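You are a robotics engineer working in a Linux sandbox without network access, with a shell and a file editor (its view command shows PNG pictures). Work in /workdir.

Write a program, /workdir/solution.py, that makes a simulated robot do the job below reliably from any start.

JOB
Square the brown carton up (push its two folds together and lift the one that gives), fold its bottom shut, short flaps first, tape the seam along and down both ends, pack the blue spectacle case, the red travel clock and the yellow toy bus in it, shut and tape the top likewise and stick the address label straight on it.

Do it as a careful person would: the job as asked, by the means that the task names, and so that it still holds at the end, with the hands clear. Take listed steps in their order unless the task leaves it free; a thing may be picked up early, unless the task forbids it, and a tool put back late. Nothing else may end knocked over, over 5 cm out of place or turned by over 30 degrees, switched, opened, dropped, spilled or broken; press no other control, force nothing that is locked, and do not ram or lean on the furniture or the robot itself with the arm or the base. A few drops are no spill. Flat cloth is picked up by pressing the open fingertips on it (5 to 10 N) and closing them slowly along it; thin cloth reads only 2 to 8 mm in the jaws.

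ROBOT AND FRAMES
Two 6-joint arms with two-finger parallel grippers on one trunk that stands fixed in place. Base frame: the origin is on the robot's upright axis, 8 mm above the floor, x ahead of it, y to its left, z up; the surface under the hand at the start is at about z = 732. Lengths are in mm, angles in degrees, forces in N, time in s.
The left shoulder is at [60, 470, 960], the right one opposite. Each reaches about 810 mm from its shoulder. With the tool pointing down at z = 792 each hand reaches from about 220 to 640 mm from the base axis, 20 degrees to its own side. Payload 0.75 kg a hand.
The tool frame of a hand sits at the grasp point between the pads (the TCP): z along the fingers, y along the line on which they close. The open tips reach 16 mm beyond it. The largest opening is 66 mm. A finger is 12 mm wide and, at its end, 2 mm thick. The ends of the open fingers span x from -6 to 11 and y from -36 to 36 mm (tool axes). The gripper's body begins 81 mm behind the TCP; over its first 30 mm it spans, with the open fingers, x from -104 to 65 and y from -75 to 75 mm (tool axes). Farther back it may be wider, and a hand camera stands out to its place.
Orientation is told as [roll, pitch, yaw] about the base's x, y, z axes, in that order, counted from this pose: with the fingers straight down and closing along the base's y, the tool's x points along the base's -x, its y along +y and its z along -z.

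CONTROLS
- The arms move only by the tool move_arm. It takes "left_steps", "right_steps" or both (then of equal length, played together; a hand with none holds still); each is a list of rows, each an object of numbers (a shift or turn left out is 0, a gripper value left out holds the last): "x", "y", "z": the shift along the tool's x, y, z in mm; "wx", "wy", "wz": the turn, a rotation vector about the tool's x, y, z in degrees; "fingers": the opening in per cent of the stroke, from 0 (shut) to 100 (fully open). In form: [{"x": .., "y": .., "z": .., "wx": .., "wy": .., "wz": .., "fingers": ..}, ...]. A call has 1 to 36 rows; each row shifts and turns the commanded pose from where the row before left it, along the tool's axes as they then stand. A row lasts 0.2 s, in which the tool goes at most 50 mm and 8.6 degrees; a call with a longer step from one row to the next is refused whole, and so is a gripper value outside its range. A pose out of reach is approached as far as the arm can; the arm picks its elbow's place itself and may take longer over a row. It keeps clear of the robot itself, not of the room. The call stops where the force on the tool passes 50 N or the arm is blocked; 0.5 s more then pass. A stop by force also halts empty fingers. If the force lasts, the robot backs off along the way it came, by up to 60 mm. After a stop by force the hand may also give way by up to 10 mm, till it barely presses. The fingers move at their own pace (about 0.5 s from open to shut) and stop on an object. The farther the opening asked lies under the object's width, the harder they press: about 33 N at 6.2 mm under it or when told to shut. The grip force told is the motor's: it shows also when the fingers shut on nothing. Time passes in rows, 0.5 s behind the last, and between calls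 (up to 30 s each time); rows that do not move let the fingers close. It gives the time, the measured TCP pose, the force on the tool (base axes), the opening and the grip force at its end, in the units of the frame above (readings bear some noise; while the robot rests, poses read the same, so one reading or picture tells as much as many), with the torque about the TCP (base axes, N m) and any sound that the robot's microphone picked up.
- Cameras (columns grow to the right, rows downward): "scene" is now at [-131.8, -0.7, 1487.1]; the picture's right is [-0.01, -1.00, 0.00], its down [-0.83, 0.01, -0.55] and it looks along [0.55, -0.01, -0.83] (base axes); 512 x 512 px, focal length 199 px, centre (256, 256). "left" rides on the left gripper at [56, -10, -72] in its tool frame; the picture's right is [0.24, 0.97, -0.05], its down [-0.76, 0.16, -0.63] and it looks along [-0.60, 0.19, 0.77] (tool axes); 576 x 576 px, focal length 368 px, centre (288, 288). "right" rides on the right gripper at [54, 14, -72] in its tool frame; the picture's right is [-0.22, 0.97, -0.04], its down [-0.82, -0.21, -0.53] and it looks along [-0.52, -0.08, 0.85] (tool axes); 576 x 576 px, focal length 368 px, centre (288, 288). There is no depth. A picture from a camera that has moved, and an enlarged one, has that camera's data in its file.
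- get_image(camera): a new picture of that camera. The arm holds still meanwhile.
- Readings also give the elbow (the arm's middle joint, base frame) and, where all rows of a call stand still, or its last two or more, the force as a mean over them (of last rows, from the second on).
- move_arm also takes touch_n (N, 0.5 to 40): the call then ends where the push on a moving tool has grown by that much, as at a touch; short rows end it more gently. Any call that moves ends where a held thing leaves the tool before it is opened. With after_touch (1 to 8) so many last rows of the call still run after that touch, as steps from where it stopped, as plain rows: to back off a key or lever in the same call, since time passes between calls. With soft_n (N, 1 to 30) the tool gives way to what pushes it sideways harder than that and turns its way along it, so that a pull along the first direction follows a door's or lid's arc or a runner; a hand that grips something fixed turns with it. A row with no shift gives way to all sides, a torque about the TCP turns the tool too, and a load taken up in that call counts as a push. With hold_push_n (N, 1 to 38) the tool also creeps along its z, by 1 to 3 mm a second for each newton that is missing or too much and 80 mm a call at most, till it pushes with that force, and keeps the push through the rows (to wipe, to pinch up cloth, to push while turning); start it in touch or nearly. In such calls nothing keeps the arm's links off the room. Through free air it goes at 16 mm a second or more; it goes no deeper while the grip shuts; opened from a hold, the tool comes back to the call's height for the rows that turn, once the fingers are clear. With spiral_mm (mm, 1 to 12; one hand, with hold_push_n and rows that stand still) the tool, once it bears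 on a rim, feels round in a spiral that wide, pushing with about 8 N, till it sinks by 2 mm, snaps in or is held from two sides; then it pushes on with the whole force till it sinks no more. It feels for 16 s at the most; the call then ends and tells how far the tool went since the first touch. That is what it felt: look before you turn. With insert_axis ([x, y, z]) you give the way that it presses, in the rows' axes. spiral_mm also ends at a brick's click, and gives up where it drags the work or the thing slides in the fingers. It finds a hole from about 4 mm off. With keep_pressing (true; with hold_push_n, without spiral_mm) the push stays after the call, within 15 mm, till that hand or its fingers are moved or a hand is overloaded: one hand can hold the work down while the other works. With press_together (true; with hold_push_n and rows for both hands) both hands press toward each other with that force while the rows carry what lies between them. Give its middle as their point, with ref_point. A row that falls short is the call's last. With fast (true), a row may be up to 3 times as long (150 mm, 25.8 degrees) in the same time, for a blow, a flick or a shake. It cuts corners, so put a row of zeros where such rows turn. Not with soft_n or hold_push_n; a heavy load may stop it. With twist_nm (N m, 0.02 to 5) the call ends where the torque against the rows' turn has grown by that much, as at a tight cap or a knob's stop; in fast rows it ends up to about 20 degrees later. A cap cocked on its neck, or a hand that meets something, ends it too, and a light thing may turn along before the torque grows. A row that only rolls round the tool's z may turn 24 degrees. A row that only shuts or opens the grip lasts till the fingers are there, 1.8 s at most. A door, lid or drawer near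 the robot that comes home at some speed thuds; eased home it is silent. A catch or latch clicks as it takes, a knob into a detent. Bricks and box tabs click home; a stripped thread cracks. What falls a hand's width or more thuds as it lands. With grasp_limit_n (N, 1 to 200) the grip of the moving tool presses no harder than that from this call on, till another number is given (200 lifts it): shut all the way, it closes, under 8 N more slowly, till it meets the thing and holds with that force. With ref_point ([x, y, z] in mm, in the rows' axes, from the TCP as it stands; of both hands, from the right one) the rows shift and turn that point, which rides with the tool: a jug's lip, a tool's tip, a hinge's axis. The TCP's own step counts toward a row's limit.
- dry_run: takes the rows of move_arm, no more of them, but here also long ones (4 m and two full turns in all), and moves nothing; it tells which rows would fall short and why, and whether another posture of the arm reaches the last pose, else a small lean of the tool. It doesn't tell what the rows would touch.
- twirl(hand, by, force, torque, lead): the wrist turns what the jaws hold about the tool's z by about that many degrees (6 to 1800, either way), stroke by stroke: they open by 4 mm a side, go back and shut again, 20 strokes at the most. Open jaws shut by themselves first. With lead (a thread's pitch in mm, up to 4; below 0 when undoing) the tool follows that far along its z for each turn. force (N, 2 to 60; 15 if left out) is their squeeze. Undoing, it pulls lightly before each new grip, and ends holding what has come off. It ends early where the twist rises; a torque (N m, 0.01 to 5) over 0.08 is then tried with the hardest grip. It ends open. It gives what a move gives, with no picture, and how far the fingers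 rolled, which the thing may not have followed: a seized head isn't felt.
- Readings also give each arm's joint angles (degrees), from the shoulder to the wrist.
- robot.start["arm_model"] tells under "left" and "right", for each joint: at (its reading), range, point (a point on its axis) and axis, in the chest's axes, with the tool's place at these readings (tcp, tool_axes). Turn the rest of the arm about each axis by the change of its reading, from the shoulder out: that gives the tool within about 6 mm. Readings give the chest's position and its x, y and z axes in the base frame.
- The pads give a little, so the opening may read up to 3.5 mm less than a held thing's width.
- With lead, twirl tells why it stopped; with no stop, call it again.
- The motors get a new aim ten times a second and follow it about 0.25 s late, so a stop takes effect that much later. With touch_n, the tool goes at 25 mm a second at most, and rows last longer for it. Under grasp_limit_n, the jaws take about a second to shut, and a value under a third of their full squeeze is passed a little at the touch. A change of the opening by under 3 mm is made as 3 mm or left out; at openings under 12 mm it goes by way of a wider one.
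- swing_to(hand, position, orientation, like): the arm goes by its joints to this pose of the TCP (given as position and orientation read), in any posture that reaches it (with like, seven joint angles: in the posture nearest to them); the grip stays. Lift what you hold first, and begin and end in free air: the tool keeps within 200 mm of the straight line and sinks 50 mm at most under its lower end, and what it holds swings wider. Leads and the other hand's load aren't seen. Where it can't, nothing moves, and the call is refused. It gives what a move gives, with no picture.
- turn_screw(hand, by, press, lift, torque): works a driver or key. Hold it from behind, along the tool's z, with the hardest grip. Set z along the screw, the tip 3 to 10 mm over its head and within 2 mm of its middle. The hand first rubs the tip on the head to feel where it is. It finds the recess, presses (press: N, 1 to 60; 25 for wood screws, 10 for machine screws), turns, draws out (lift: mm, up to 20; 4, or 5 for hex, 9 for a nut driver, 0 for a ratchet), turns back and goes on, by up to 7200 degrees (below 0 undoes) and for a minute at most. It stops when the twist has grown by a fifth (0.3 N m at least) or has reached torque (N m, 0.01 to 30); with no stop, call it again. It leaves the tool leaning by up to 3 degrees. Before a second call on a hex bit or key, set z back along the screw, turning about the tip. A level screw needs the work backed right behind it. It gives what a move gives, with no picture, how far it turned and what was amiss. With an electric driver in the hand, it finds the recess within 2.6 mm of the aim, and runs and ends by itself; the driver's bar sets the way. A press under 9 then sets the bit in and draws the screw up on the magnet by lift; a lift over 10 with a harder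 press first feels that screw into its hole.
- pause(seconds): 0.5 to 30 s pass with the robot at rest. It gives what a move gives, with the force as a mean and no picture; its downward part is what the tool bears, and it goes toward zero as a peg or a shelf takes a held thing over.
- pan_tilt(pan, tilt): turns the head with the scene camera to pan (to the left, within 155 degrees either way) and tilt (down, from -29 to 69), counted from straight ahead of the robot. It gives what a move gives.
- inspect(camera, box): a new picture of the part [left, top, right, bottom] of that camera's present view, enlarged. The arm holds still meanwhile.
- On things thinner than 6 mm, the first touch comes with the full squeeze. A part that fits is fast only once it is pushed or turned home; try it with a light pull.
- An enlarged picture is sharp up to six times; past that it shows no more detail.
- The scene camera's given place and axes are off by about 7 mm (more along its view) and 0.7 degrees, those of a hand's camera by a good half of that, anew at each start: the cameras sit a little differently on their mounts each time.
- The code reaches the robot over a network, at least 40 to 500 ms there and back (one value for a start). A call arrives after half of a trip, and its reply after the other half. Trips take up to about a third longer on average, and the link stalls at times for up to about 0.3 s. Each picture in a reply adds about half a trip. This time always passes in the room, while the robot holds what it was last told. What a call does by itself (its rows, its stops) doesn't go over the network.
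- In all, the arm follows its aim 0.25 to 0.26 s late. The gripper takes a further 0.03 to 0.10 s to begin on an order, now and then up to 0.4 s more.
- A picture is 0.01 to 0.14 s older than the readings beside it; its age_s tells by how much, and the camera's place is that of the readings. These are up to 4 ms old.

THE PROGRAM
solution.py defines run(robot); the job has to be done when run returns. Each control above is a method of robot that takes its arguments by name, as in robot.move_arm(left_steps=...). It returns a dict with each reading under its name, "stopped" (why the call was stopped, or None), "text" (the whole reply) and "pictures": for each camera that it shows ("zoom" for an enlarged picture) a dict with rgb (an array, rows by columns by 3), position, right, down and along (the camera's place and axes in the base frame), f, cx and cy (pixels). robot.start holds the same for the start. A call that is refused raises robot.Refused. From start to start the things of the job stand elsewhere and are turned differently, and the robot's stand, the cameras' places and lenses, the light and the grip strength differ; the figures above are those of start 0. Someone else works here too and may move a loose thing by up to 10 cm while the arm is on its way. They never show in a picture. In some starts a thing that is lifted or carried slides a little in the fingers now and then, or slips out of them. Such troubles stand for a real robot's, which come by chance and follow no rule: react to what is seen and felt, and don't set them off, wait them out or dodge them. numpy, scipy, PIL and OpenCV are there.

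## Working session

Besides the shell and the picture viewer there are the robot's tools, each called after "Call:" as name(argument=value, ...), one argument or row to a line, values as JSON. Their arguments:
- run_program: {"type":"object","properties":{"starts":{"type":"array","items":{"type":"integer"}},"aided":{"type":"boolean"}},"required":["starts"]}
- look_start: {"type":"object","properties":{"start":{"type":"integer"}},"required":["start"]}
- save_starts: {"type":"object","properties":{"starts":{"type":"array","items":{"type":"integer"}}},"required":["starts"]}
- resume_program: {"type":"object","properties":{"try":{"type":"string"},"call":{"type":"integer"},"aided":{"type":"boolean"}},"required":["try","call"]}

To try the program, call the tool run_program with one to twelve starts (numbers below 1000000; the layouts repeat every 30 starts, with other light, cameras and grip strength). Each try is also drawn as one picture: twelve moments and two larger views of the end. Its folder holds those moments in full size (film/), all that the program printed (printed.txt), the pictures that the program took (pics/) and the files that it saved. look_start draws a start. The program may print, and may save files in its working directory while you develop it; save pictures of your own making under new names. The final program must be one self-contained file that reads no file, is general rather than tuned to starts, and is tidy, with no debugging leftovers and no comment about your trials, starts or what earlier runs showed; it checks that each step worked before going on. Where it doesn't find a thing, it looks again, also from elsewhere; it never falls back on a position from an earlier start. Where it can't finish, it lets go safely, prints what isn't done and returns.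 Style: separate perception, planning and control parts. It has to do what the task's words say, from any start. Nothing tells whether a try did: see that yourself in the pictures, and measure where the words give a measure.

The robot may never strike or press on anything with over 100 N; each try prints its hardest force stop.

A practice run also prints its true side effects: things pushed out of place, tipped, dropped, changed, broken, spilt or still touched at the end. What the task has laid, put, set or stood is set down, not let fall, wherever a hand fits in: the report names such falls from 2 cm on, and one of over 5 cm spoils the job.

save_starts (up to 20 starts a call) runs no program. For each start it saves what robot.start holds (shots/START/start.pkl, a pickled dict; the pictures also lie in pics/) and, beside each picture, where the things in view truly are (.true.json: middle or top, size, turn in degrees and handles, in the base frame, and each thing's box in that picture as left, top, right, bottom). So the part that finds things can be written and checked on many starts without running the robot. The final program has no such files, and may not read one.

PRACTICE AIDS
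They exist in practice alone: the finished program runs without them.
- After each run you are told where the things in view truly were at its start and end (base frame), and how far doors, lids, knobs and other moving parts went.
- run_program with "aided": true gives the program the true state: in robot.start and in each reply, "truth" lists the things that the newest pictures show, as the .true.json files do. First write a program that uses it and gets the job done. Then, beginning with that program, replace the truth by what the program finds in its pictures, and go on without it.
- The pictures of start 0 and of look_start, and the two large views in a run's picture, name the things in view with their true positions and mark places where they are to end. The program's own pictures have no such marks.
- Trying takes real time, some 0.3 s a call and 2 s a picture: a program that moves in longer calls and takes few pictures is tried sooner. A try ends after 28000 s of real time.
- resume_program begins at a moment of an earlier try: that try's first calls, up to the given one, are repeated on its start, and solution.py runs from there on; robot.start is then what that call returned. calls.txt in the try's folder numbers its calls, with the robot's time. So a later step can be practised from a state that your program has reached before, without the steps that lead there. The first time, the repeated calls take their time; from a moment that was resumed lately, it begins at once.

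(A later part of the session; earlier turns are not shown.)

Call:
resume_program(
  try="042_start22",
  call=29,
  aided=true,
)

```text
start 22: the program ran to its end; ended at 50 s after 29 calls; force stops 0; side effects: wj label is still touched; wj carton left bottom is still touched; picture: runs/043_start22/film.png
truly, at the start (base frame, mm): brown carton middle [442.0, -37.0, 741.0], turned -98.0 degrees; blue spectacle case middle [206.0, 353.0, 757.0], turned 89.0 degrees; brown carton inside top [398.0, -31.0, 813.0], turned -98.0 degrees; red travel clock middle [299.0, 363.0, 752.0], turned 169.0 degrees; yellow toy bus middle [257.0, 120.0, 760.0], turned 8.0 degrees; address label middle [486.0, 161.0, 815.0], turned -65.0 degrees; red tape gun middle [445.0, -460.0, 768.0], turned 57.0 degrees; label feeder middle [510.0, 172.0, 777.0], turned -65.0 degrees; brown carton left bottom flap middle [366.0, 9.0, 747.0], turned to 0.0 degrees (shut 90.0, open 0.0); brown carton right wall middle [418.0, -210.0, 744.0], turned to 2.0 degrees (shut 90.0, open 0.0); brown carton left wall middle [447.0, -2.0, 747.0], turned to 2.0 degrees (shut 90.0, open 0.0); brown carton right top flap middle [500.0, -222.0, 744.0], turned to -0.0 degrees (shut 90.0, open 0.0); brown carton front bottom flap middle [357.0, -25.0, 741.0], turned to 0.0 degrees (shut 90.0, open 0.0); brown carton back wall middle [423.0, -175.0, 750.0], turned to 178.0 degrees (shut 90.0, open 0.0); brown carton back top flap middle [508.0, -187.0, 750.0], turned to 0.0 degrees (shut 90.0, open 0.0); brown carton back bottom flap middle [337.0, -163.0, 750.0], turned to 0.0 degrees (shut 90.0, open 0.0)
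truly, at the end (base frame, mm): blue spectacle case middle [206.0, 353.0, 757.0], turned 89.0 degrees; brown carton inside top [397.0, -37.0, 813.0], turned -97.0 degrees; red travel clock middle [299.0, 363.0, 752.0], turned 169.0 degrees; yellow toy bus middle [257.0, 120.0, 760.0], turned 8.0 degrees; address label middle [396.0, -58.0, 758.0], turned -104.0 degrees; brown carton front bottom flap middle [355.0, -31.0, 741.0], turned to 0.0 degrees (shut 90.0, open 0.0); brown carton left bottom flap middle [364.0, 3.0, 747.0], turned to 0.4 degrees (shut 90.0, open 0.0); brown carton left wall middle [445.0, -8.0, 748.0], turned to 2.0 degrees (shut 90.0, open 0.0); brown carton back bottom flap middle [337.0, -170.0, 750.0], turned to 0.5 degrees (shut 90.0, open 0.0); red tape gun middle [445.0, -460.0, 768.0], turned 57.0 degrees; brown carton back wall middle [423.0, -181.0, 750.0], turned to 178.0 degrees (shut 90.0, open 0.0); brown carton right bottom flap middle [336.0, -205.0, 744.0], turned to -0.1 degrees (shut 90.0, open 0.0); brown carton front top flap middle [526.0, -54.0, 741.0], turned to 0.0 degrees (shut 90.0, open 0.0); brown carton back top flap middle [508.0, -192.0, 750.0], turned to 0.0 degrees (shut 90.0, open 0.0); brown carton left top flap middle [527.0, -18.0, 748.0], turned to 0.0 degrees (shut 90.0, open 0.0); label feeder middle [510.0, 172.0, 777.0], turned -65.0 degrees
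truly, parts that move: brown carton left bottom flap turns from 90 (shut) to 0 (open) degrees: 0 at the start, 0 to 0.4 on the way, 0.4 at the end; brown carton right wall turns from 90 (shut) to 0 (open) degrees: 2 at the start, 2 to 2 on the way, 2 at the end; brown carton left wall turns from 90 (shut) to 0 (open) degrees: 2 at the start, 2 to 2 on the way, 2 at the end; brown carton right top flap turns from 90 (shut) to 0 (open) degrees: -0 at the start, -0 to -0 on the way, -0 at the end; brown carton front bottom flap turns from 90 (shut) to 0 (open) degrees: 0 at the start, 0 to 0 on the way, 0 at the end; brown carton back wall turns from 90 (shut) to 0 (open) degrees: 178 at the start, 178 to 178 on the way, 178 at the end; brown carton back top flap turns from 90 (shut) to 0 (open) degrees: 0 at the start, 0 to 0 on the way, 0 at the end; brown carton back bottom flap turns from 90 (shut) to 0 (open) degrees: 0 at the start, 0 to 0.5 on the way, 0.5 at the end
   >>  ['left hand out of reach, approached as far as the arm can: row 7 (row 7: joint 6 at its end (1 is at the shoulder); short by 9.0 mm and 2.0 degrees)']
   >>  ['left hand out of reach, approached as far as the arm can: row 1 (row 1: joint 6 at its end (1 is at the shoulder); short by 8.0 mm and 2.0 degrees)']
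   >>  ['left hand out of reach, approached as far as the arm can: row 1 (row 1: joint 6 at its end (1 is at the shoulder); short by 7.0 mm and 2.0 degrees)']
b0 [402.0, -49.0, 839.0] [76.0, 114.0, 0.0] -103.0 50 [795.0, 883.0] [-16.  -1.  59.] [-2.  2.  0.] 0.4 32.6
b1 [399.0, -51.0, 792.0] [76.0, 114.0, 0.0] -103.0 44 [752.0, 832.0] [-15.  -9.  59.] [ 0. -1.  1.] 0.4 33.1
b2 [399.0, -54.0, 773.0] [76.0, 114.0, 0.0] -104.0 20 [752.0, 795.0] [-14. -28.  55.] [-0.  2.  1.] 0.4 33.3
b3 [406.0, -66.0, 763.0] [76.0, 114.0, 0.0] -104.0 3 [751.0, 775.0] [-12. -36.  52.] [-5.  7. 17.] 0.4 32.6
b4 [404.0, -65.0, 758.0] [76.0, 114.0, 0.0] -104.0 5 [752.0, 765.0] [-12. -35.  51.] [-1.  2. 10.] 11.1 0.0
   >>  ["left hand out of reach, approached as far as the arm can: row 4 (row 4: the arm would meet the robot's body; short by 5.0 mm and 0.0 degrees)"]
b5 [399.0, -60.0, 758.0] [76.0, 114.0, 0.0] -104.0 5 [752.0, 765.0] [-13. -35.  50.] [ 3. -6.  7.] 11.1 0.0
   >>  ["left hand out of reach, approached as far as the arm can: row 1 (row 1: the arm would meet the robot's body; short by 4.0 mm and 0.0 degrees)"]
b6 [396.0, -58.0, 758.0] [76.0, 114.0, 0.0] -104.0 6 [752.0, 765.0] [-12. -35.  51.] [ 3. -4.  5.] 11.1 0.0
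```

```bash
cd /workdir; R=runs/043_start22; python3 dev/mont.py 4 400 runs/042_start22/a2r.png runs/042_start22/a5.png $R/b0r.png $R/b1r.png $R/b3r.png $R/b4r.png $R/b5r.png $R/b6.png
```

```text
(no output)
```

View /workdir/tmp/m.png

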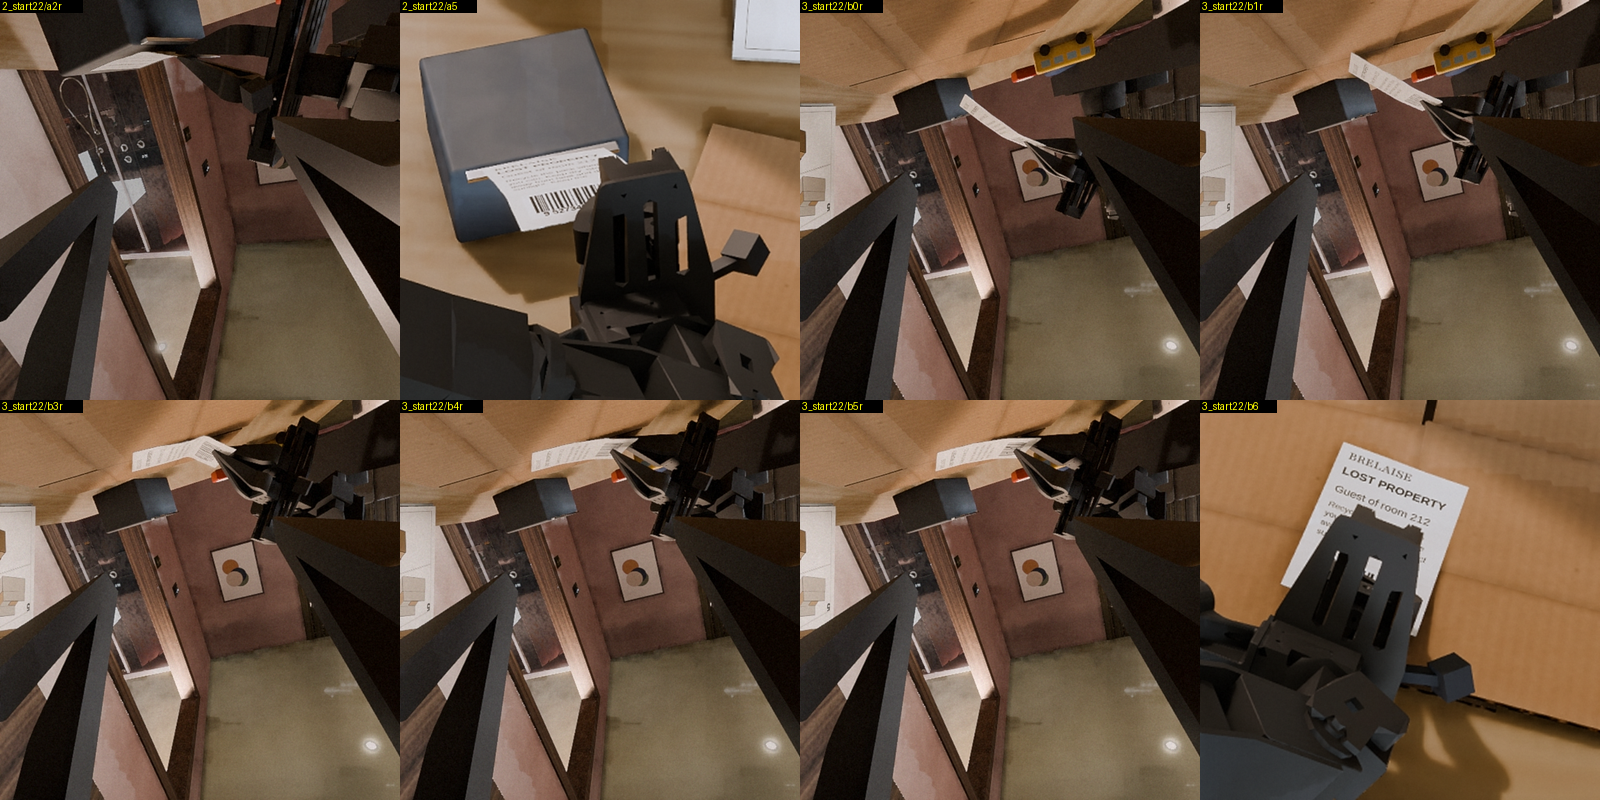

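```bash
cd /workdir; python3 - <<'EOF'
s=open('dev/e23.py').read()
open('dev/e24.py','w').write(s[:s.index("    R2=Rz(-40)")]+"""    p,R=b.cmd['left']; ex=unit(R[:,2]*[1,1,0]); ey=np.cross(up,ex)
    b.by('left',30*up+10*ex,step=5); state('c0',0)
    b.by('left',50*up+10*ex,step=5); state('c1')
    b.by('left',-40*ex+40*up,step=5); state('c2',0)
    b.by('left',80*up,step=15); state('c3')
    c=np.array(b.T['address label']['centre']); d=Rz(b.T['address label']['yaw'])[:,1]
    if c[2]<770:
        b.by('left',[0,200,0])
        RR=frame(-up,y=d); RR=RR if RR[1,0]<0 else RR@Rz(180)
        b.swing('right',c+90*up,RR); b.go('right',c+40*up,RR,0); b.press('right',8); state('d0',0)
        b.by('right',40*d,step=5); state('d1',0); b.by('right',100*up); state('d2')
""")
EOF
cat dev/base.py dev/e24.py > solution.py; tail -1 runs/043_start22/calls.txt
```

```text
58 49.7 s inspect
```

Call:
resume_program(
  try="043_start22",
  call=50,
  aided=true,
)

```text
start 22: the program ran to its end; ended at 59 s after 15 calls; force stops 0; side effects: wj label is still touched; picture: runs/044_start22/film.png
truly, at the start (base frame, mm): brown carton middle [442.0, -37.0, 741.0], turned -98.0 degrees; blue spectacle case middle [206.0, 353.0, 757.0], turned 89.0 degrees; brown carton inside top [398.0, -31.0, 813.0], turned -98.0 degrees; red travel clock middle [299.0, 363.0, 752.0], turned 169.0 degrees; yellow toy bus middle [257.0, 120.0, 760.0], turned 8.0 degrees; address label middle [486.0, 161.0, 815.0], turned -65.0 degrees; red tape gun middle [445.0, -460.0, 768.0], turned 57.0 degrees; label feeder middle [510.0, 172.0, 777.0], turned -65.0 degrees; brown carton left bottom flap middle [366.0, 9.0, 747.0], turned to 0.0 degrees (shut 90.0, open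 0.0); brown carton right wall middle [418.0, -210.0, 744.0], turned to 2.0 degrees (shut 90.0, open 0.0); brown carton left wall middle [447.0, -2.0, 747.0], turned to 2.0 degrees (shut 90.0, open 0.0); brown carton right top flap middle [500.0, -222.0, 744.0], turned to -0.0 degrees (shut 90.0, open 0.0); brown carton front bottom flap middle [357.0, -25.0, 741.0], turned to 0.0 degrees (shut 90.0, open 0.0); brown carton back wall middle [423.0, -175.0, 750.0], turned to 178.0 degrees (shut 90.0, open 0.0); brown carton back top flap middle [508.0, -187.0, 750.0], turned to 0.0 degrees (shut 90.0, open 0.0); brown carton back bottom flap middle [337.0, -163.0, 750.0], turned to 0.0 degrees (shut 90.0, open 0.0)
truly, at the end (base frame, mm): brown carton middle [447.0, -45.0, 741.0], turned -97.0 degrees; blue spectacle case middle [206.0, 353.0, 757.0], turned 89.0 degrees; brown carton inside top [403.0, -40.0, 813.0], turned -97.0 degrees; red travel clock middle [299.0, 363.0, 752.0], turned 169.0 degrees; yellow toy bus middle [257.0, 120.0, 760.0], turned 8.0 degrees; address label middle [372.0, -47.0, 868.0], turned -105.0 degrees; red tape gun middle [445.0, -460.0, 768.0], turned 57.0 degrees; brown carton back wall middle [429.0, -184.0, 750.0], turned to 178.0 degrees (shut 90.0, open 0.0); brown carton front bottom flap middle [362.0, -34.0, 741.0], turned to -0.0 degrees (shut 90.0, open 0.0); brown carton left bottom flap middle [370.0, 0.0, 747.0], turned to 0.4 degrees (shut 90.0, open 0.0); brown carton back top flap middle [515.0, -195.0, 750.0], turned to 0.0 degrees (shut 90.0, open 0.0); brown carton back bottom flap middle [343.0, -173.0, 750.0], turned to 0.5 degrees (shut 90.0, open 0.0); brown carton left wall middle [452.0, -11.0, 747.0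], turned to 2.0 degrees (shut 90.0, open 0.0); brown carton left top flap middle [534.0, -21.0, 747.0], turned to 0.0 degrees (shut 90.0, open 0.0); brown carton front top flap middle [533.0, -57.0, 741.0], turned to 0.0 degrees (shut 90.0, open 0.0); label feeder middle [510.0, 172.0, 777.0], turned -65.0 degrees
truly, parts that move: brown carton left bottom flap turns from 90 (shut) to 0 (open) degrees: 0 at the start, 0 to 0.4 on the way, 0.4 at the end; brown carton right wall turns from 90 (shut) to 0 (open) degrees: 2 at the start, 2 to 2 on the way, 2 at the end; brown carton left wall turns from 90 (shut) to 0 (open) degrees: 2 at the start, 2 to 2 on the way, 2 at the end; brown carton right top flap turns from 90 (shut) to 0 (open) degrees: -0 at the start, -0 to -0 on the way, -0 at the end; brown carton front bottom flap turns from 90 (shut) to 0 (open) degrees: 0 at the start, 0 to 0 on the way, -0 at the end; brown carton back wall turns from 90 (shut) to 0 (open) degrees: 178 at the start, 178 to 178 on the way, 178 at the end; brown carton back top flap turns from 90 (shut) to 0 (open) degrees: 0 at the start, 0 to 0 on the way, 0 at the end; brown carton back bottom flap turns from 90 (shut) to 0 (open) degrees: 0 at the start, 0 to 0.5 on the way, 0.5 at the end
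c0 [403.0, -62.0, 759.0] [76.0, 114.0, 0.0] -105.0 7 [752.0, 767.0] [-13. -36.  50.] [ 0. -2.  1.] 12.2 0.1
c1 [408.0, -57.0, 781.0] [76.0, 114.0, 0.0] -105.0 30 [752.0, 809.0] [-14. -16.  58.] [ 0.  0. -2.] 12.2 0.1
c2 [373.0, -48.0, 819.0] [76.0, 114.0, 0.0] -105.0 40 [782.0, 855.0] [-15.  -6.  60.] [ 2. -2. -2.] 12.2 0.0
   >>  ['left hand out of reach, approached as far as the arm can: row 5 (row 5: joint 6 at its end (1 is at the shoulder); short by 15.0 mm and 1.0 degrees)']
c3 [372.0, -47.0, 868.0] [76.0, 114.0, 0.0] -105.0 40 [831.0, 904.0] [-15.  -5.  60.] [ 0. -1. -1.] 12.2 0.0
```

```bash
cd /workdir; R=runs/044_start22; python3 dev/mont.py 4 400 $R/c0r.png $R/c1r.png $R/c2r.png $R/c3r.png
```

```text
(no output)
```

View /workdir/tmp/m.png

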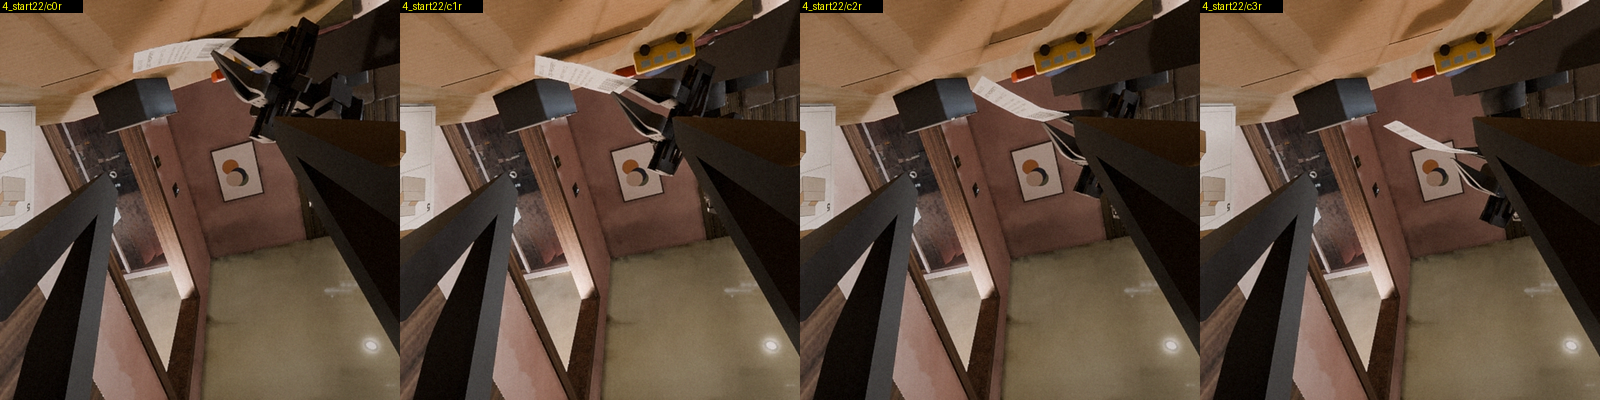

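```bash
cd /workdir
cat dev/e1.py; cut -c1-230 runs/011_start2/printed.txt | tail -22; cat dev/e5.py | head -30
```

```text
up=np.array([0,0,1.])
def cs(a): return np.cos(np.radians(a))
def sn(a): return np.sin(np.radians(a))
def tcp(tip,R): return tip-16*R[:,2]
def run(robot):
    b=Bot(robot)
    b.snap('scene','s0')
    T=b.T; c=T['brown carton']; z0=c['foot_top_z'][0]
    ex=Rz(c['yaw'])[:,0]; ey=Rz(c['yaw'])[:,1]
    O=np.array([*c['centre'][:2],z0])-105*ex   # left fold
    def state(tag):
        b.snap('left',tag+'r'); b.zoom(O+150*ex+[0,0,50],250,tag)
        print(tag,{n[13:]:t['now'] for n,t in b.T.items() if 'now' in t and 'wall' in n},b.T['brown carton']['centre'],b.T['brown carton']['yaw'],b.T['brown carton']['tilt'],'D',f1(np.linalg.norm(b.meas('left')[0]-b.meas('right')[0])),*[(f1(b.meas(h)[0]-b.cmd[h][0]),f1(b.force(h))) for h in SIDE])
    RL=frame(-up*cs(40)+ex*sn(40),x=-ex)
    RR=frame(-up*cs(22)-ex*sn(22),x=ex)
    L=O-15*ex; Rr=O+368*ex
    b.swing('right',tcp(Rr+120*up,RR),RR); b.swing('left',tcp(L+120*up,RL),RL); 
    b.move(left=(tcp(L+25*up,RL),RL,50),right=(tcp(Rr+25*up,RR),RR,50))
    b.settle('left',tcp(L+25*up,RL),RL,1); b.settle('right',tcp(Rr+25*up,RR),RR,1)
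    b.by('left',[0,0,-40],touch_n=4); b.by('right',[0,0,-40],touch_n=4)
    state('a1')
    b.move(left=(b.cmd['left'][0]+18*ex,),right=(b.cmd['right'][0]-28*ex,),step=4)
    C=b.cmd['right'][0]+16*RR[:,2]-345*ex   # commanded pivot
    def at(phi,D,lean):
        R=frame(-up*cs(lean)-ex*sn(lean),x=ex)
        return (tcp(C+D*(ex*cs(phi)+up*sn(phi)),R),R)
    b.move(right=[at(a,345-a/9,22-a*0.4) for a in range(3,46,3)],step=20)
    state('a2')
    D=340
    for k in range(9):
        D-=7
        r=b.move(right=at(45,D,4),step=4,hold=2); state(f'b{k}')
        if b.T['brown carton left wall']['now']>10 or r['stopped']: break
    def par(th,lean):
        v=np.array([210+140*cs(th),140*sn(th)]); return at(np.degrees(np.arctan2(v[1],v[0]))+1,np.linalg.norm(v),lean)
    if not r['stopped']:
        for k,A in enumerate([[(70,10)],[(90,22)],[(105,22)],[(90,22),(70,22),(50,22)]]):
            b.move(right=[par(*a) for a in A],step=10,hold=2); state(f'c{k}')
b0a {'lw': 105.6, 'rw': 105.6, 'bw': 74.4} [424.0, -188.0, 732.0] -78.0 0 [1.8, 0.4, 9.8]
b0b {'lw': 132.3, 'rw': 132.3, 'bw': 47.7} [420.0, -200.0, 732.0] -78.0 0 [-3.3, -0.4, 2.1]
b0c {'lw': 82.2, 'rw': 82.2, 'bw': 97.8} [421.0, -206.0, 732.0] -78.0 0 [-0.4, 0.6, -1.6]
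b1a {'lw': 102.0, 'rw': 102.0, 'bw': 78.0} [421.0, -205.0, 732.0] -78.0 0 [0.3, 0.5, 10.1]
   >> stopped in row 5 (right hand): the held thing left the tool; []
b1b {'lw': 123.9, 'rw': 123.9, 'bw': 56.1} [421.0, -216.0, 732.0] -78.0 0 [-0.4, -0.7, 1.4]
b1c {'lw': 85.6, 'rw': 85.6, 'bw': 94.4} [423.0, -211.0, 732.0] -79.0 0 [-0.1, 0.1, -0.7]
b2a {'lw': 103.2, 'rw': 103.2, 'bw': 76.8} [424.0, -209.0, 732.0] -79.0 0 [1.0, 0.7, 9.7]
   >> stopped in row 12 (right hand): the force on the tool passed []
b2b {'lw': 135.0, 'rw': 135.0, 'bw': 45.0} [450.0, -182.0, 732.0] -77.0 0 [1.3, 0.9, 3.5]
b2c {'lw': 91.6, 'rw': 91.6, 'bw': 88.4} [420.0, -237.0, 732.0] -78.0 0 [0.0, -0.5, -1.0]
c0 {'lw': 91.6, 'rw': 91.6, 'bw': 88.4} [420.0, -237.0, 732.0] -78.0 0 [-0.7, 0.2, -2.4]
def run(robot):
    b=Bot(robot)
    b.snap('scene','s0'); b.snap('left','l0')
    c=b.T['brown carton']; z0=731; ex=Rz(c['yaw'])[:,0]; ey=Rz(c['yaw'])[:,1]
    C=np.array([*c['centre'][:2],z0+73.5])
    def state(tag,z=True):
        b.snap('left',tag+'l'); b.snap('right',tag+'r')
        if z: b.zoom([400,-160,z0+150],200,tag)
        print(tag,b.r['clock'],cart(b),f1(b.force('left')),f1(b.force('right')))
    RL=frame([0.45,-0.89,-1],x=[0,0,-1]); b.swing('left',[330,150,1080],RL)
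    hinge=C+71.7*up-50*ey
    a=25; d=ey*cs(a)-up*sn(a)
    R=frame(d,x=ex)
    tip=hinge-d*25
    b.swing('right',tcp(tip-70*d+60*up,R),R); b.go('right',tcp(tip-60*d-25*up,R),R,60); b.settle('right',tcp(tip-60*d-25*up,R),R)
    b.go('right',tcp(tip-8*up,R)+b.cmd['right'][0]-b.meas('right')[0],step=15)
    b.go('right',b.cmd['right'][0]+8*up,g=0,hold=3)
    b.by('right',90*up)
    yaw=-55; E=Rz(yaw); W=np.array([405,-150,z0]); R2=frame(-up,x=E[:,0])
    t2=W+71.7*E[:,1]+196*up
    b.go('right',tcp(t2+40*up,R2),R2); b.settle('right',tcp(t2+20*up,R2),R2)
    b.by('right',-42*up,step=10,hold=1)
    b.grip('right',50); b.by('right',80*up); state('a5')
    C=(np.array(b.T['brown carton']['centre'])+b.T['brown carton back wall']['centre'])/2; C[2]=z0+168
    ex,ey=Rz(b.T['brown carton']['yaw'])[:,:2].T
    RL=frame(-up+0.6*ex+0.1*ey,x=-ey); RR=frame(-up-0.2*ex+0.2*ey,x=-ey)
    def at(s,th,r,off=0):
        R=RL if s<0 else RR
        return (tcp(C+s*ex*(105-r*sn(th)+(6+off)*cs(th))+up*(r*cs(th)+(4+off)*sn(th)),R),R,0)
    A=at(-1,0,55,25); B=at(1,0,55,25)
```

```bash
cd /workdir; ls runs/011_start2/*.png | tr '\n' ' '; python3 dev/mont.py 4 400 $(ls runs/011_start2/*.png | grep -v -e film -e s0 -e 'r.png' -e 'l.png' | head -8)
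```

```text
runs/011_start2/b0a.png runs/011_start2/b0ar.png runs/011_start2/b0b.png runs/011_start2/b0br.png runs/011_start2/b0c.png runs/011_start2/b0cr.png runs/011_start2/b1a.png runs/011_start2/b1ar.png runs/011_start2/b1b.png runs/011_start2/b1br.png runs/011_start2/b1c.png runs/011_start2/b1cr.png runs/011_start2/b2a.png runs/011_start2/b2ar.png runs/011_start2/b2b.png runs/011_start2/b2br.png runs/011_start2/b2c.png runs/011_start2/b2cr.png runs/011_start2/c0.png runs/011_start2/c0r.png runs/011_start2/film.png runs/011_start2/l0.png runs/011_start2/s0.png 
```

View /workdir/tmp/m.png

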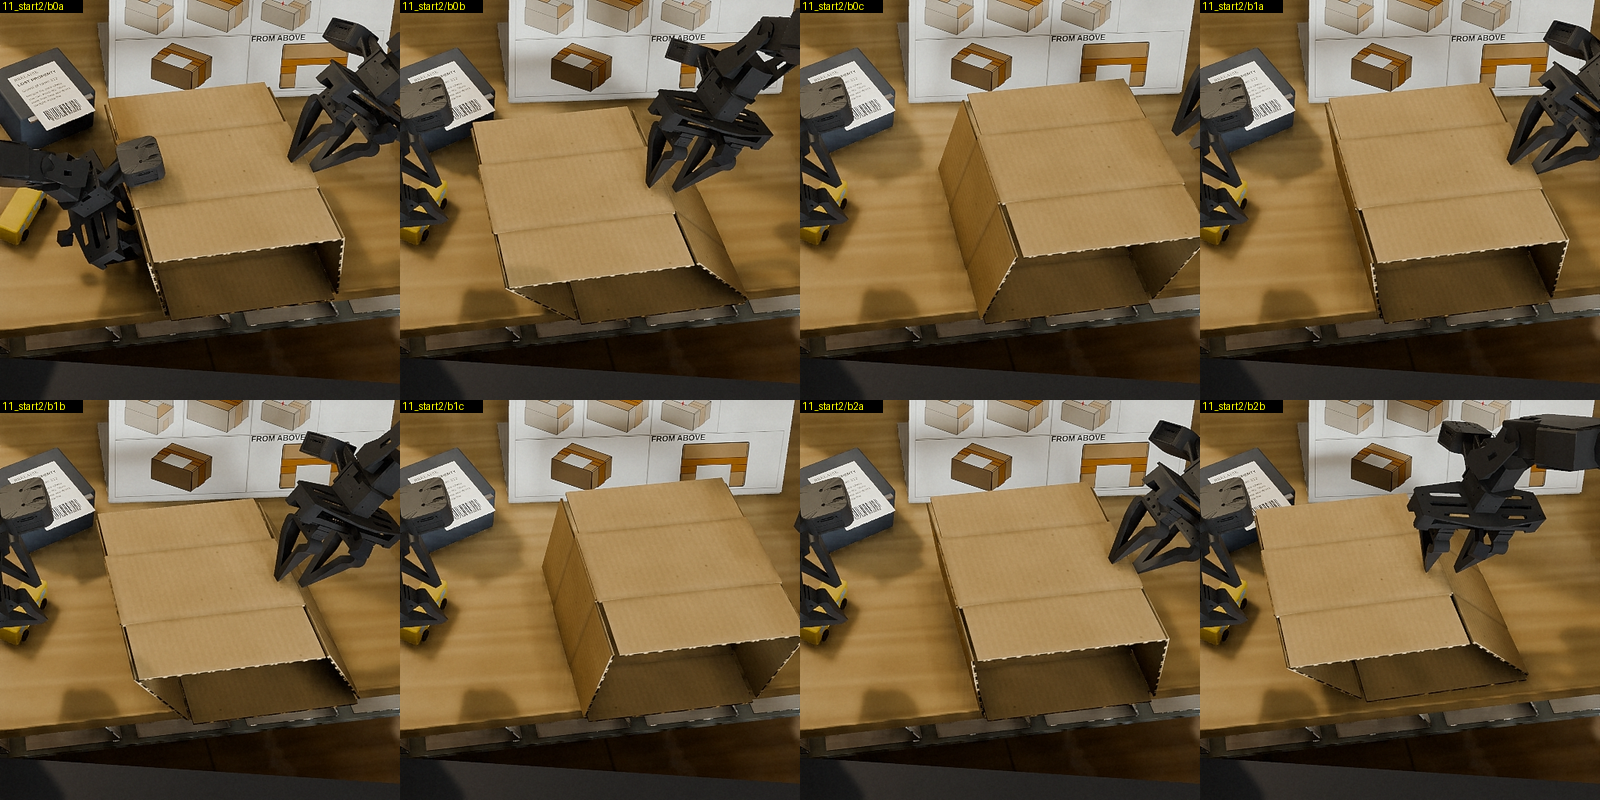

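```bash
cd /workdir; for r in 007_start0 008_start2 009_start2 010_start2; do echo == $r; cut -c1-250 runs/$r/printed.txt | grep -v '^   >>' | tail -16; done; cat dev/e2.py | head -40
```

```text
== 007_start0
           t=32.4 r p=[363.4, -359.4, 814.7] lag=[1.3, -26.1, -9.6] rlag=[-1.7, 1.2, -3.8] F=[-1.5, 0.2, 0.0] w=0.0/25.3 q=[-12, 27, 133, 73, 62, -66]
c2 {'left wall': 2.1, 'back wall': 177.9, 'right wall': 2.1} [392.0, -112.0, 781.0] -93.0 27
           t=36.2 l p=[398.3, -7.2, 752.7] lag=[16.0, 28.5, -13.7] rlag=[2.9, 1.6, 1.6] F=[1.7, 4.7, 2.5] w=0.0/24.8 q=[49, 52, 71, 24, 43, 33]
           t=36.2 r p=[383.9, -276.9, 833.3] lag=[16.2, -51.8, -10.1] rlag=[-1.5, 0.6, -6.1] F=[-13.5, -27.6, 16.1] w=0.0/25.4 q=[5, 24, 132, 88, 56, -60]
c3 {'left wall': 2.1, 'back wall': 177.9, 'right wall': 2.1} [382.0, -127.0, 768.0] -93.0 19
           t=39.6 l p=[385.8, -17.0, 753.1] lag=[3.5, 18.7, -13.3] rlag=[2.5, 1.7, 0.4] F=[0.2, -0.3, 0.6] w=0.0/24.7 q=[51, 52, 71, 24, 42, 33]
           t=39.6 r p=[368.6, -345.5, 825.4] lag=[5.7, -27.9, -9.9] rlag=[-1.8, 0.7, -3.9] F=[0.6, -0.2, 0.2] w=0.0/26.2 q=[-9, 24, 133, 75, 62, -64]
c4 {'left wall': 24.4, 'back wall': 155.6, 'right wall': 24.4} [411.0, -106.0, 761.0] -92.0 15
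           t=44.2 l p=[413.7, 7.3, 752.5] lag=[31.4, 43.0, -13.9] rlag=[3.3, 1.7, 3.0] F=[0.6, 0.5, -0.4] w=0.0/25.0 q=[47, 52, 71, 24, 43, 32]
           t=44.2 r p=[407.2, -271.4, 811.1] lag=[5.7, -27.9, -9.9] rlag=[-1.8, 0.7, -3.9] F=[2.3, -1.6, -1.4] w=0.0/25.9 q=[6, 29, 129, 94, 53, -63]
c5 {'left wall': 12.9, 'back wall': 167.1, 'right wall': 12.9} [404.0, -110.0, 733.0] -98.0 0
           t=49.2 l p=[418.2, 11.3, 752.2] lag=[35.9, 47.0, -14.2] rlag=[3.4, 1.8, 3.5] F=[-0.2, 0.0, 0.3] w=0.0/25.1 q=[47, 52, 71, 24, 43, 32]
           t=49.2 r p=[365.2, -340.4, 835.0] lag=[2.3, -22.8, -0.3] rlag=[-1.7, -0.4, -3.5] F=[1.5, 1.0, 1.2] w=0.0/25.6 q=[-8, 22, 134, 75, 62, -64]
c9 {'left wall': 12.9, 'back wall': 167.1, 'right wall': 12.9} [404.0, -110.0, 733.0] -98.0 0
           t=70.6 l p=[418.2, 11.2, 752.2] lag=[35.9, 46.9, -14.2] rlag=[3.4, 1.8, 3.5] F=[0.0, 0.7, 0.2] w=0.0/24.1 q=[47, 52, 71, 24, 43, 32]
           t=70.6 r p=[365.0, -340.3, 835.0] lag=[2.1, -22.7, -0.3] rlag=[-1.7, -0.4, -3.4] F=[0.7, -0.7, 0.7] w=0.0/25.6 q=[-8, 22, 134, 75, 62, -64]
== 008_start2
a1 {'left wall': 2.0, 'back wall': 178.0} [417.0, -183.0, 732.0] -78.0 0 D 399.3 ([-2.5, 6.0, 0.3], [0.5, -0.1, -0.8]) ([-5.3, 2.9, 0.0], [-0.2, -0.9, 3.7])
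a2 {'left wall': 2.0, 'back wall': 178.0} [415.0, -177.0, 758.0] -78.0 14 D 368.7 ([0.9, 11.0, 2.9], [-2.8, 6.1, 3.4]) ([-4.5, -10.4, -5.0], [0.2, -3.6, -0.9])
b0 {'left wall': 2.0, 'back wall': 178.0} [421.0, -184.0, 759.0] -78.0 15 D 366.8 ([7.0, 3.5, 2.7], [-8.4, 19.2, 10.3]) ([1.6, -15.3, -2.8], [4.3, -13.7, 2.9])
b1 {'left wall': 2.1, 'back wall': 178.0} [424.0, -187.0, 759.0] -78.0 15 D 365.9 ([11.2, -0.3, 2.9], [-10.9, 25.7, 12.3]) ([3.7, -18.7, -3.0], [5.7, -19.2, 4.5])
b2 {'left wall': 2.1, 'back wall': 178.0} [430.0, -192.0, 759.0] -79.0 15 D 365.2 ([17.5, -5.0, 3.0], [-13.1, 31.0, 14.7]) ([7.0, -23.0, -2.2], [6.9, -24.4, 6.5])
b3 {'left wall': 2.0, 'back wall': 178.0} [434.0, -196.0, 759.0] -80.0 15 D 366.9 ([0.0, 0.0, 0.0], [0.9, 1.7, 3.9]) ([0.0, 0.0, 0.0], [-0.6, -2.2, -0.3])
b4 {'left wall': 2.0, 'back wall': 178.0} [441.0, -167.0, 756.0] -81.0 13 D 293.5 ([25.0, -38.6, 21.6], [-3.6, 10.8, 7.0]) ([-1.4, 26.9, -9.3], [3.4, -9.2, -0.2])
b9 {'left wall': 2.0, 'back wall': 178.0} [441.0, -167.0, 756.0] -81.0 13 D 293.3 ([25.0, -38.6, 21.4], [-4.0, 10.8, 7.5]) ([-1.4, 27.1, -9.3], [2.7, -9.4, 0.7])
== 009_start2
a1 {'left wall': 2.0, 'back wall': 178.0} [417.0, -183.0, 732.0] -78.0 0 D 399.5 ([-3.2, 6.7, 0.0], [-0.9, 1.1, 4.4]) ([-4.9, 3.0, 0.0], [1.1, -0.4, 2.4])
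a2 {'left wall': 2.0, 'back wall': 178.0} [414.0, -155.0, 804.0] -77.0 43 D 354.7 ([2.0, 11.6, 2.2], [-2.4, 7.7, 4.9]) ([1.2, -9.6, -2.5], [-0.3, -3.7, 1.9])
b0 {'left wall': 2.0, 'back wall': 178.0} [413.0, -155.0, 804.0] -77.0 43 D 354.4 ([2.0, 11.6, 2.2], [-2.4, 7.0, 3.0]) ([4.3, -13.5, 2.7], [0.8, -5.0, 3.5])
b1 {'left wall': 2.0, 'back wall': 178.0} [413.0, -155.0, 803.0] -78.0 43 D 354.1 ([2.1, 11.6, 2.2], [-2.7, 7.3, 4.2]) ([7.6, -18.3, 6.7], [1.8, -6.4, 6.9])
b2 {'left wall': 2.0, 'back wall': 178.0} [413.0, -155.0, 803.0] -78.0 42 D 354.0 ([2.2, 11.7, 2.1], [-3.0, 8.2, 4.7]) ([9.9, -24.4, 9.6], [2.0, -9.3, 9.0])
b3 {'left wall': 2.0, 'back wall': 178.0} [413.0, -155.0, 802.0] -78.0 42 D 354.1 ([2.3, 11.8, 2.1], [-3.0, 9.3, 6.6]) ([13.0, -30.0, 13.4], [4.1, -12.0, 11.8])
b4 {'left wall': 2.0, 'back wall': 178.0} [413.0, -156.0, 801.0] -78.0 41 D 353.9 ([2.4, 12.0, 2.1], [-5.0, 11.1, 9.5]) ([16.2, -35.6, 16.3], [3.1, -14.7, 13.6])
b5 {'left wall': 2.1, 'back wall': 178.0} [413.0, -156.0, 800.0] -78.0 41 D 353.3 ([2.7, 12.3, 2.1], [-5.4, 12.1, 10.4]) ([18.8, -41.7, 18.5], [3.6, -17.7, 17.1])
b6 {'left wall': 2.1, 'back wall': 178.0} [414.0, -156.0, 800.0] -78.0 40 D 353.0 ([3.0, 12.7, 2.1], [-6.5, 14.7, 12.8]) ([21.1, -48.0, 20.5], [3.4, -20.7, 18.5])
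b7 {'left wall': 2.1, 'back wall': 178.0} [414.0, -156.0, 799.0] -78.0 40 D 353.2 ([3.3, 13.2, 1.7], [-7.8, 16.2, 14.0]) ([23.0, -54.5, 22.8], [3.8, -23.9, 20.9])
b8 {'left wall': 2.1, 'back wall': 178.0} [415.0, -156.0, 798.0] -78.0 39 D 352.5 ([4.0, 13.6, 2.0], [-9.7, 17.9, 14.1]) ([25.4, -60.6, 24.7], [3.6, -26.6, 23.3])
c0 {'left wall': 70.1, 'back wall': 109.9} [420.0, -186.0, 736.0] -78.0 2 D 305.4 ([0.8, 10.7, 1.1], [-1.7, 2.5, 0.6]) ([0.6, -0.1, 7.5], [0.2, -1.4, 2.5])
c1 {'left wall': 90.1, 'back wall': 89.9, 'right wall': 90.1} [421.0, -187.0, 735.0] -78.0 1 D 275.4 ([0.7, 10.8, 0.9], [-2.5, 3.5, 1.1]) ([3.2, -5.6, 6.8], [0.9, -2.1, 2.4])
c2 {'left wall': 106.9, 'back wall': 73.1, 'right wall': 106.9} [421.0, -189.0, 733.0] -78.0 1 D 240.0 ([0.7, 10.8, 0.7], [-1.5, 2.7, 1.1]) ([-0.6, -5.0, 3.9], [-1.3, -1.9, 0.4])
c3 {'left wall': 57.6, 'back wall': 122.5, 'right wall': 57.6} [421.0, -186.0, 732.0] -77.0 0 D 333.1 ([-1.4, 9.7, 0.7], [-1.6, 1.9, 0.4]) ([-0.4, 3.1, 7.4], [-1.0, 0.9, 1.2])
== 010_start2
a0 {'lw': 53.6, 'bw': 126.4} [421.0, -186.0, 732.0] -77.0 0 [-2.2, -0.1, 0.2]
a1 {'lw': 53.6, 'bw': 126.4} [421.0, -186.0, 732.0] -77.0 0 [0.2, -0.4, -1.9]
b0a {'lw': 42.9, 'bw': 137.1} [412.0, -162.0, 732.0] -75.0 0 [-1.9, -2.6, 0.4]
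b0b {'lw': 42.8, 'bw': 137.2} [411.0, -162.0, 732.0] -75.0 0 [0.2, -0.4, -1.2]
b1a {'lw': 21.7, 'bw': 158.3} [393.0, -116.0, 732.0] -69.0 0 [-2.0, -3.0, 1.4]
b1b {'lw': 29.6, 'bw': 150.4} [392.0, -116.0, 732.0] -69.0 0 [0.3, -0.6, -1.8]
b2a {'lw': 3.4, 'bw': 176.6} [386.0, -101.0, 732.0] -69.0 0 [-0.5, -2.6, 1.1]
b2b {'lw': 15.8, 'bw': 164.2} [384.0, -103.0, 732.0] -68.0 0 [-1.6, -0.3, -0.8]
c0 {'lw': 15.8, 'bw': 164.2} [384.0, -103.0, 732.0] -68.0 0 [0.4, 0.0, -1.3]
def run(robot):
    b=Bot(robot)
    b.snap('scene','s0'); b.snap('left','l0')
    def fr():
        c=b.T['brown carton']
        return np.array([*c['centre'][:2],731]), Rz(c['yaw'])[:,0], Rz(c['yaw'])[:,1]
    O,ex,ey=fr()
    def state(tag):
        b.snap('right',tag+'r'); b.zoom([400,-230,790],200,tag)
        print(tag,cart(b),f1(b.force('right')),f1(b.force('left')))
    b.by('right',100*ex+60*up)
    z=unit([0.5,-0.87,-0.6]); RL=frame(z,x=-up)
    p=tcp(O-70*ex+0*ey+175*up,RL)
    b.swing('left',p+60*up,RL); b.go('left',p,RL,60); b.settle('left',p,RL); b.by('left',-20*up); b.press('left',14,k=0.8); state('a')
    O,ex,ey=fr()
    d=unit(-ex*0.8+ey); R=frame(d*cs(32)-up*sn(32),x=-up)
    def w(a): return (tcp(O+105*ex-47*ey+40*up+55*(-ey*cs(a)-ex*sn(a))+6*(ex*cs(a)-ey*sn(a)),R),R,0)
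    p=w(-25)[0]
    b.swing('right',p+200*up+50*ex,R,np.array([0,0,0,-80,-50,0])); b.go('right',p+50*ex,R,0); b.go('right',p); b.settle('right',p,R,1); off=b.cmd['right'][0]-p
    def W(a): q=w(a); return (q[0]+off,)
    last=-25
    for k,(A,t) in enumerate([(45,0),(90,0),(90,15),(90,0),(125,0),(140,0),(140,10)]):
        b.move(right=[W(a) for a in np.linspace(last,A,10)],hold=2)
        if t: b.take(robot.pause(seconds=t))
        state(f'a{k}')
        last=-10 if A<100 else 20
        b.move(right=[W(a) for a in np.linspace(A,last,10)],hold=2); state(f'a{k}b')
    b.move(right=[W(-25)]); b.by('right',40*ex); b.by('right',[0,0,150])
    O,ex,ey=fr()
    R=frame(unit(ey-0.5*ex)*cs(35)-up*sn(35),x=-up)
    def w(a): return (tcp(O+20*ex-50.5*ey+143.5*up+55*(-ey*cs(a)-up*sn(a))+8*(up*cs(a)-ey*sn(a)),R),R,0)
    p=w(-30)[0]; b.go('right',p+30*up,R); b.go('right',p); b.settle('right',p,R,1); off=b.cmd['right'][0]-p
    last=-30
    for k,(A,t) in enumerate([(90,0),(95,0),(95,20)]):
        b.move(right=[W(a) for a in np.linspace(last,A,10)],hold=2)
        if t: b.take(robot.pause(seconds=t))
        state(f'b{k}')
        last=10
        b.move(right=[W(a) for a in np.linspace(A,last,10)],hold=2); state(f'b{k}b')
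```

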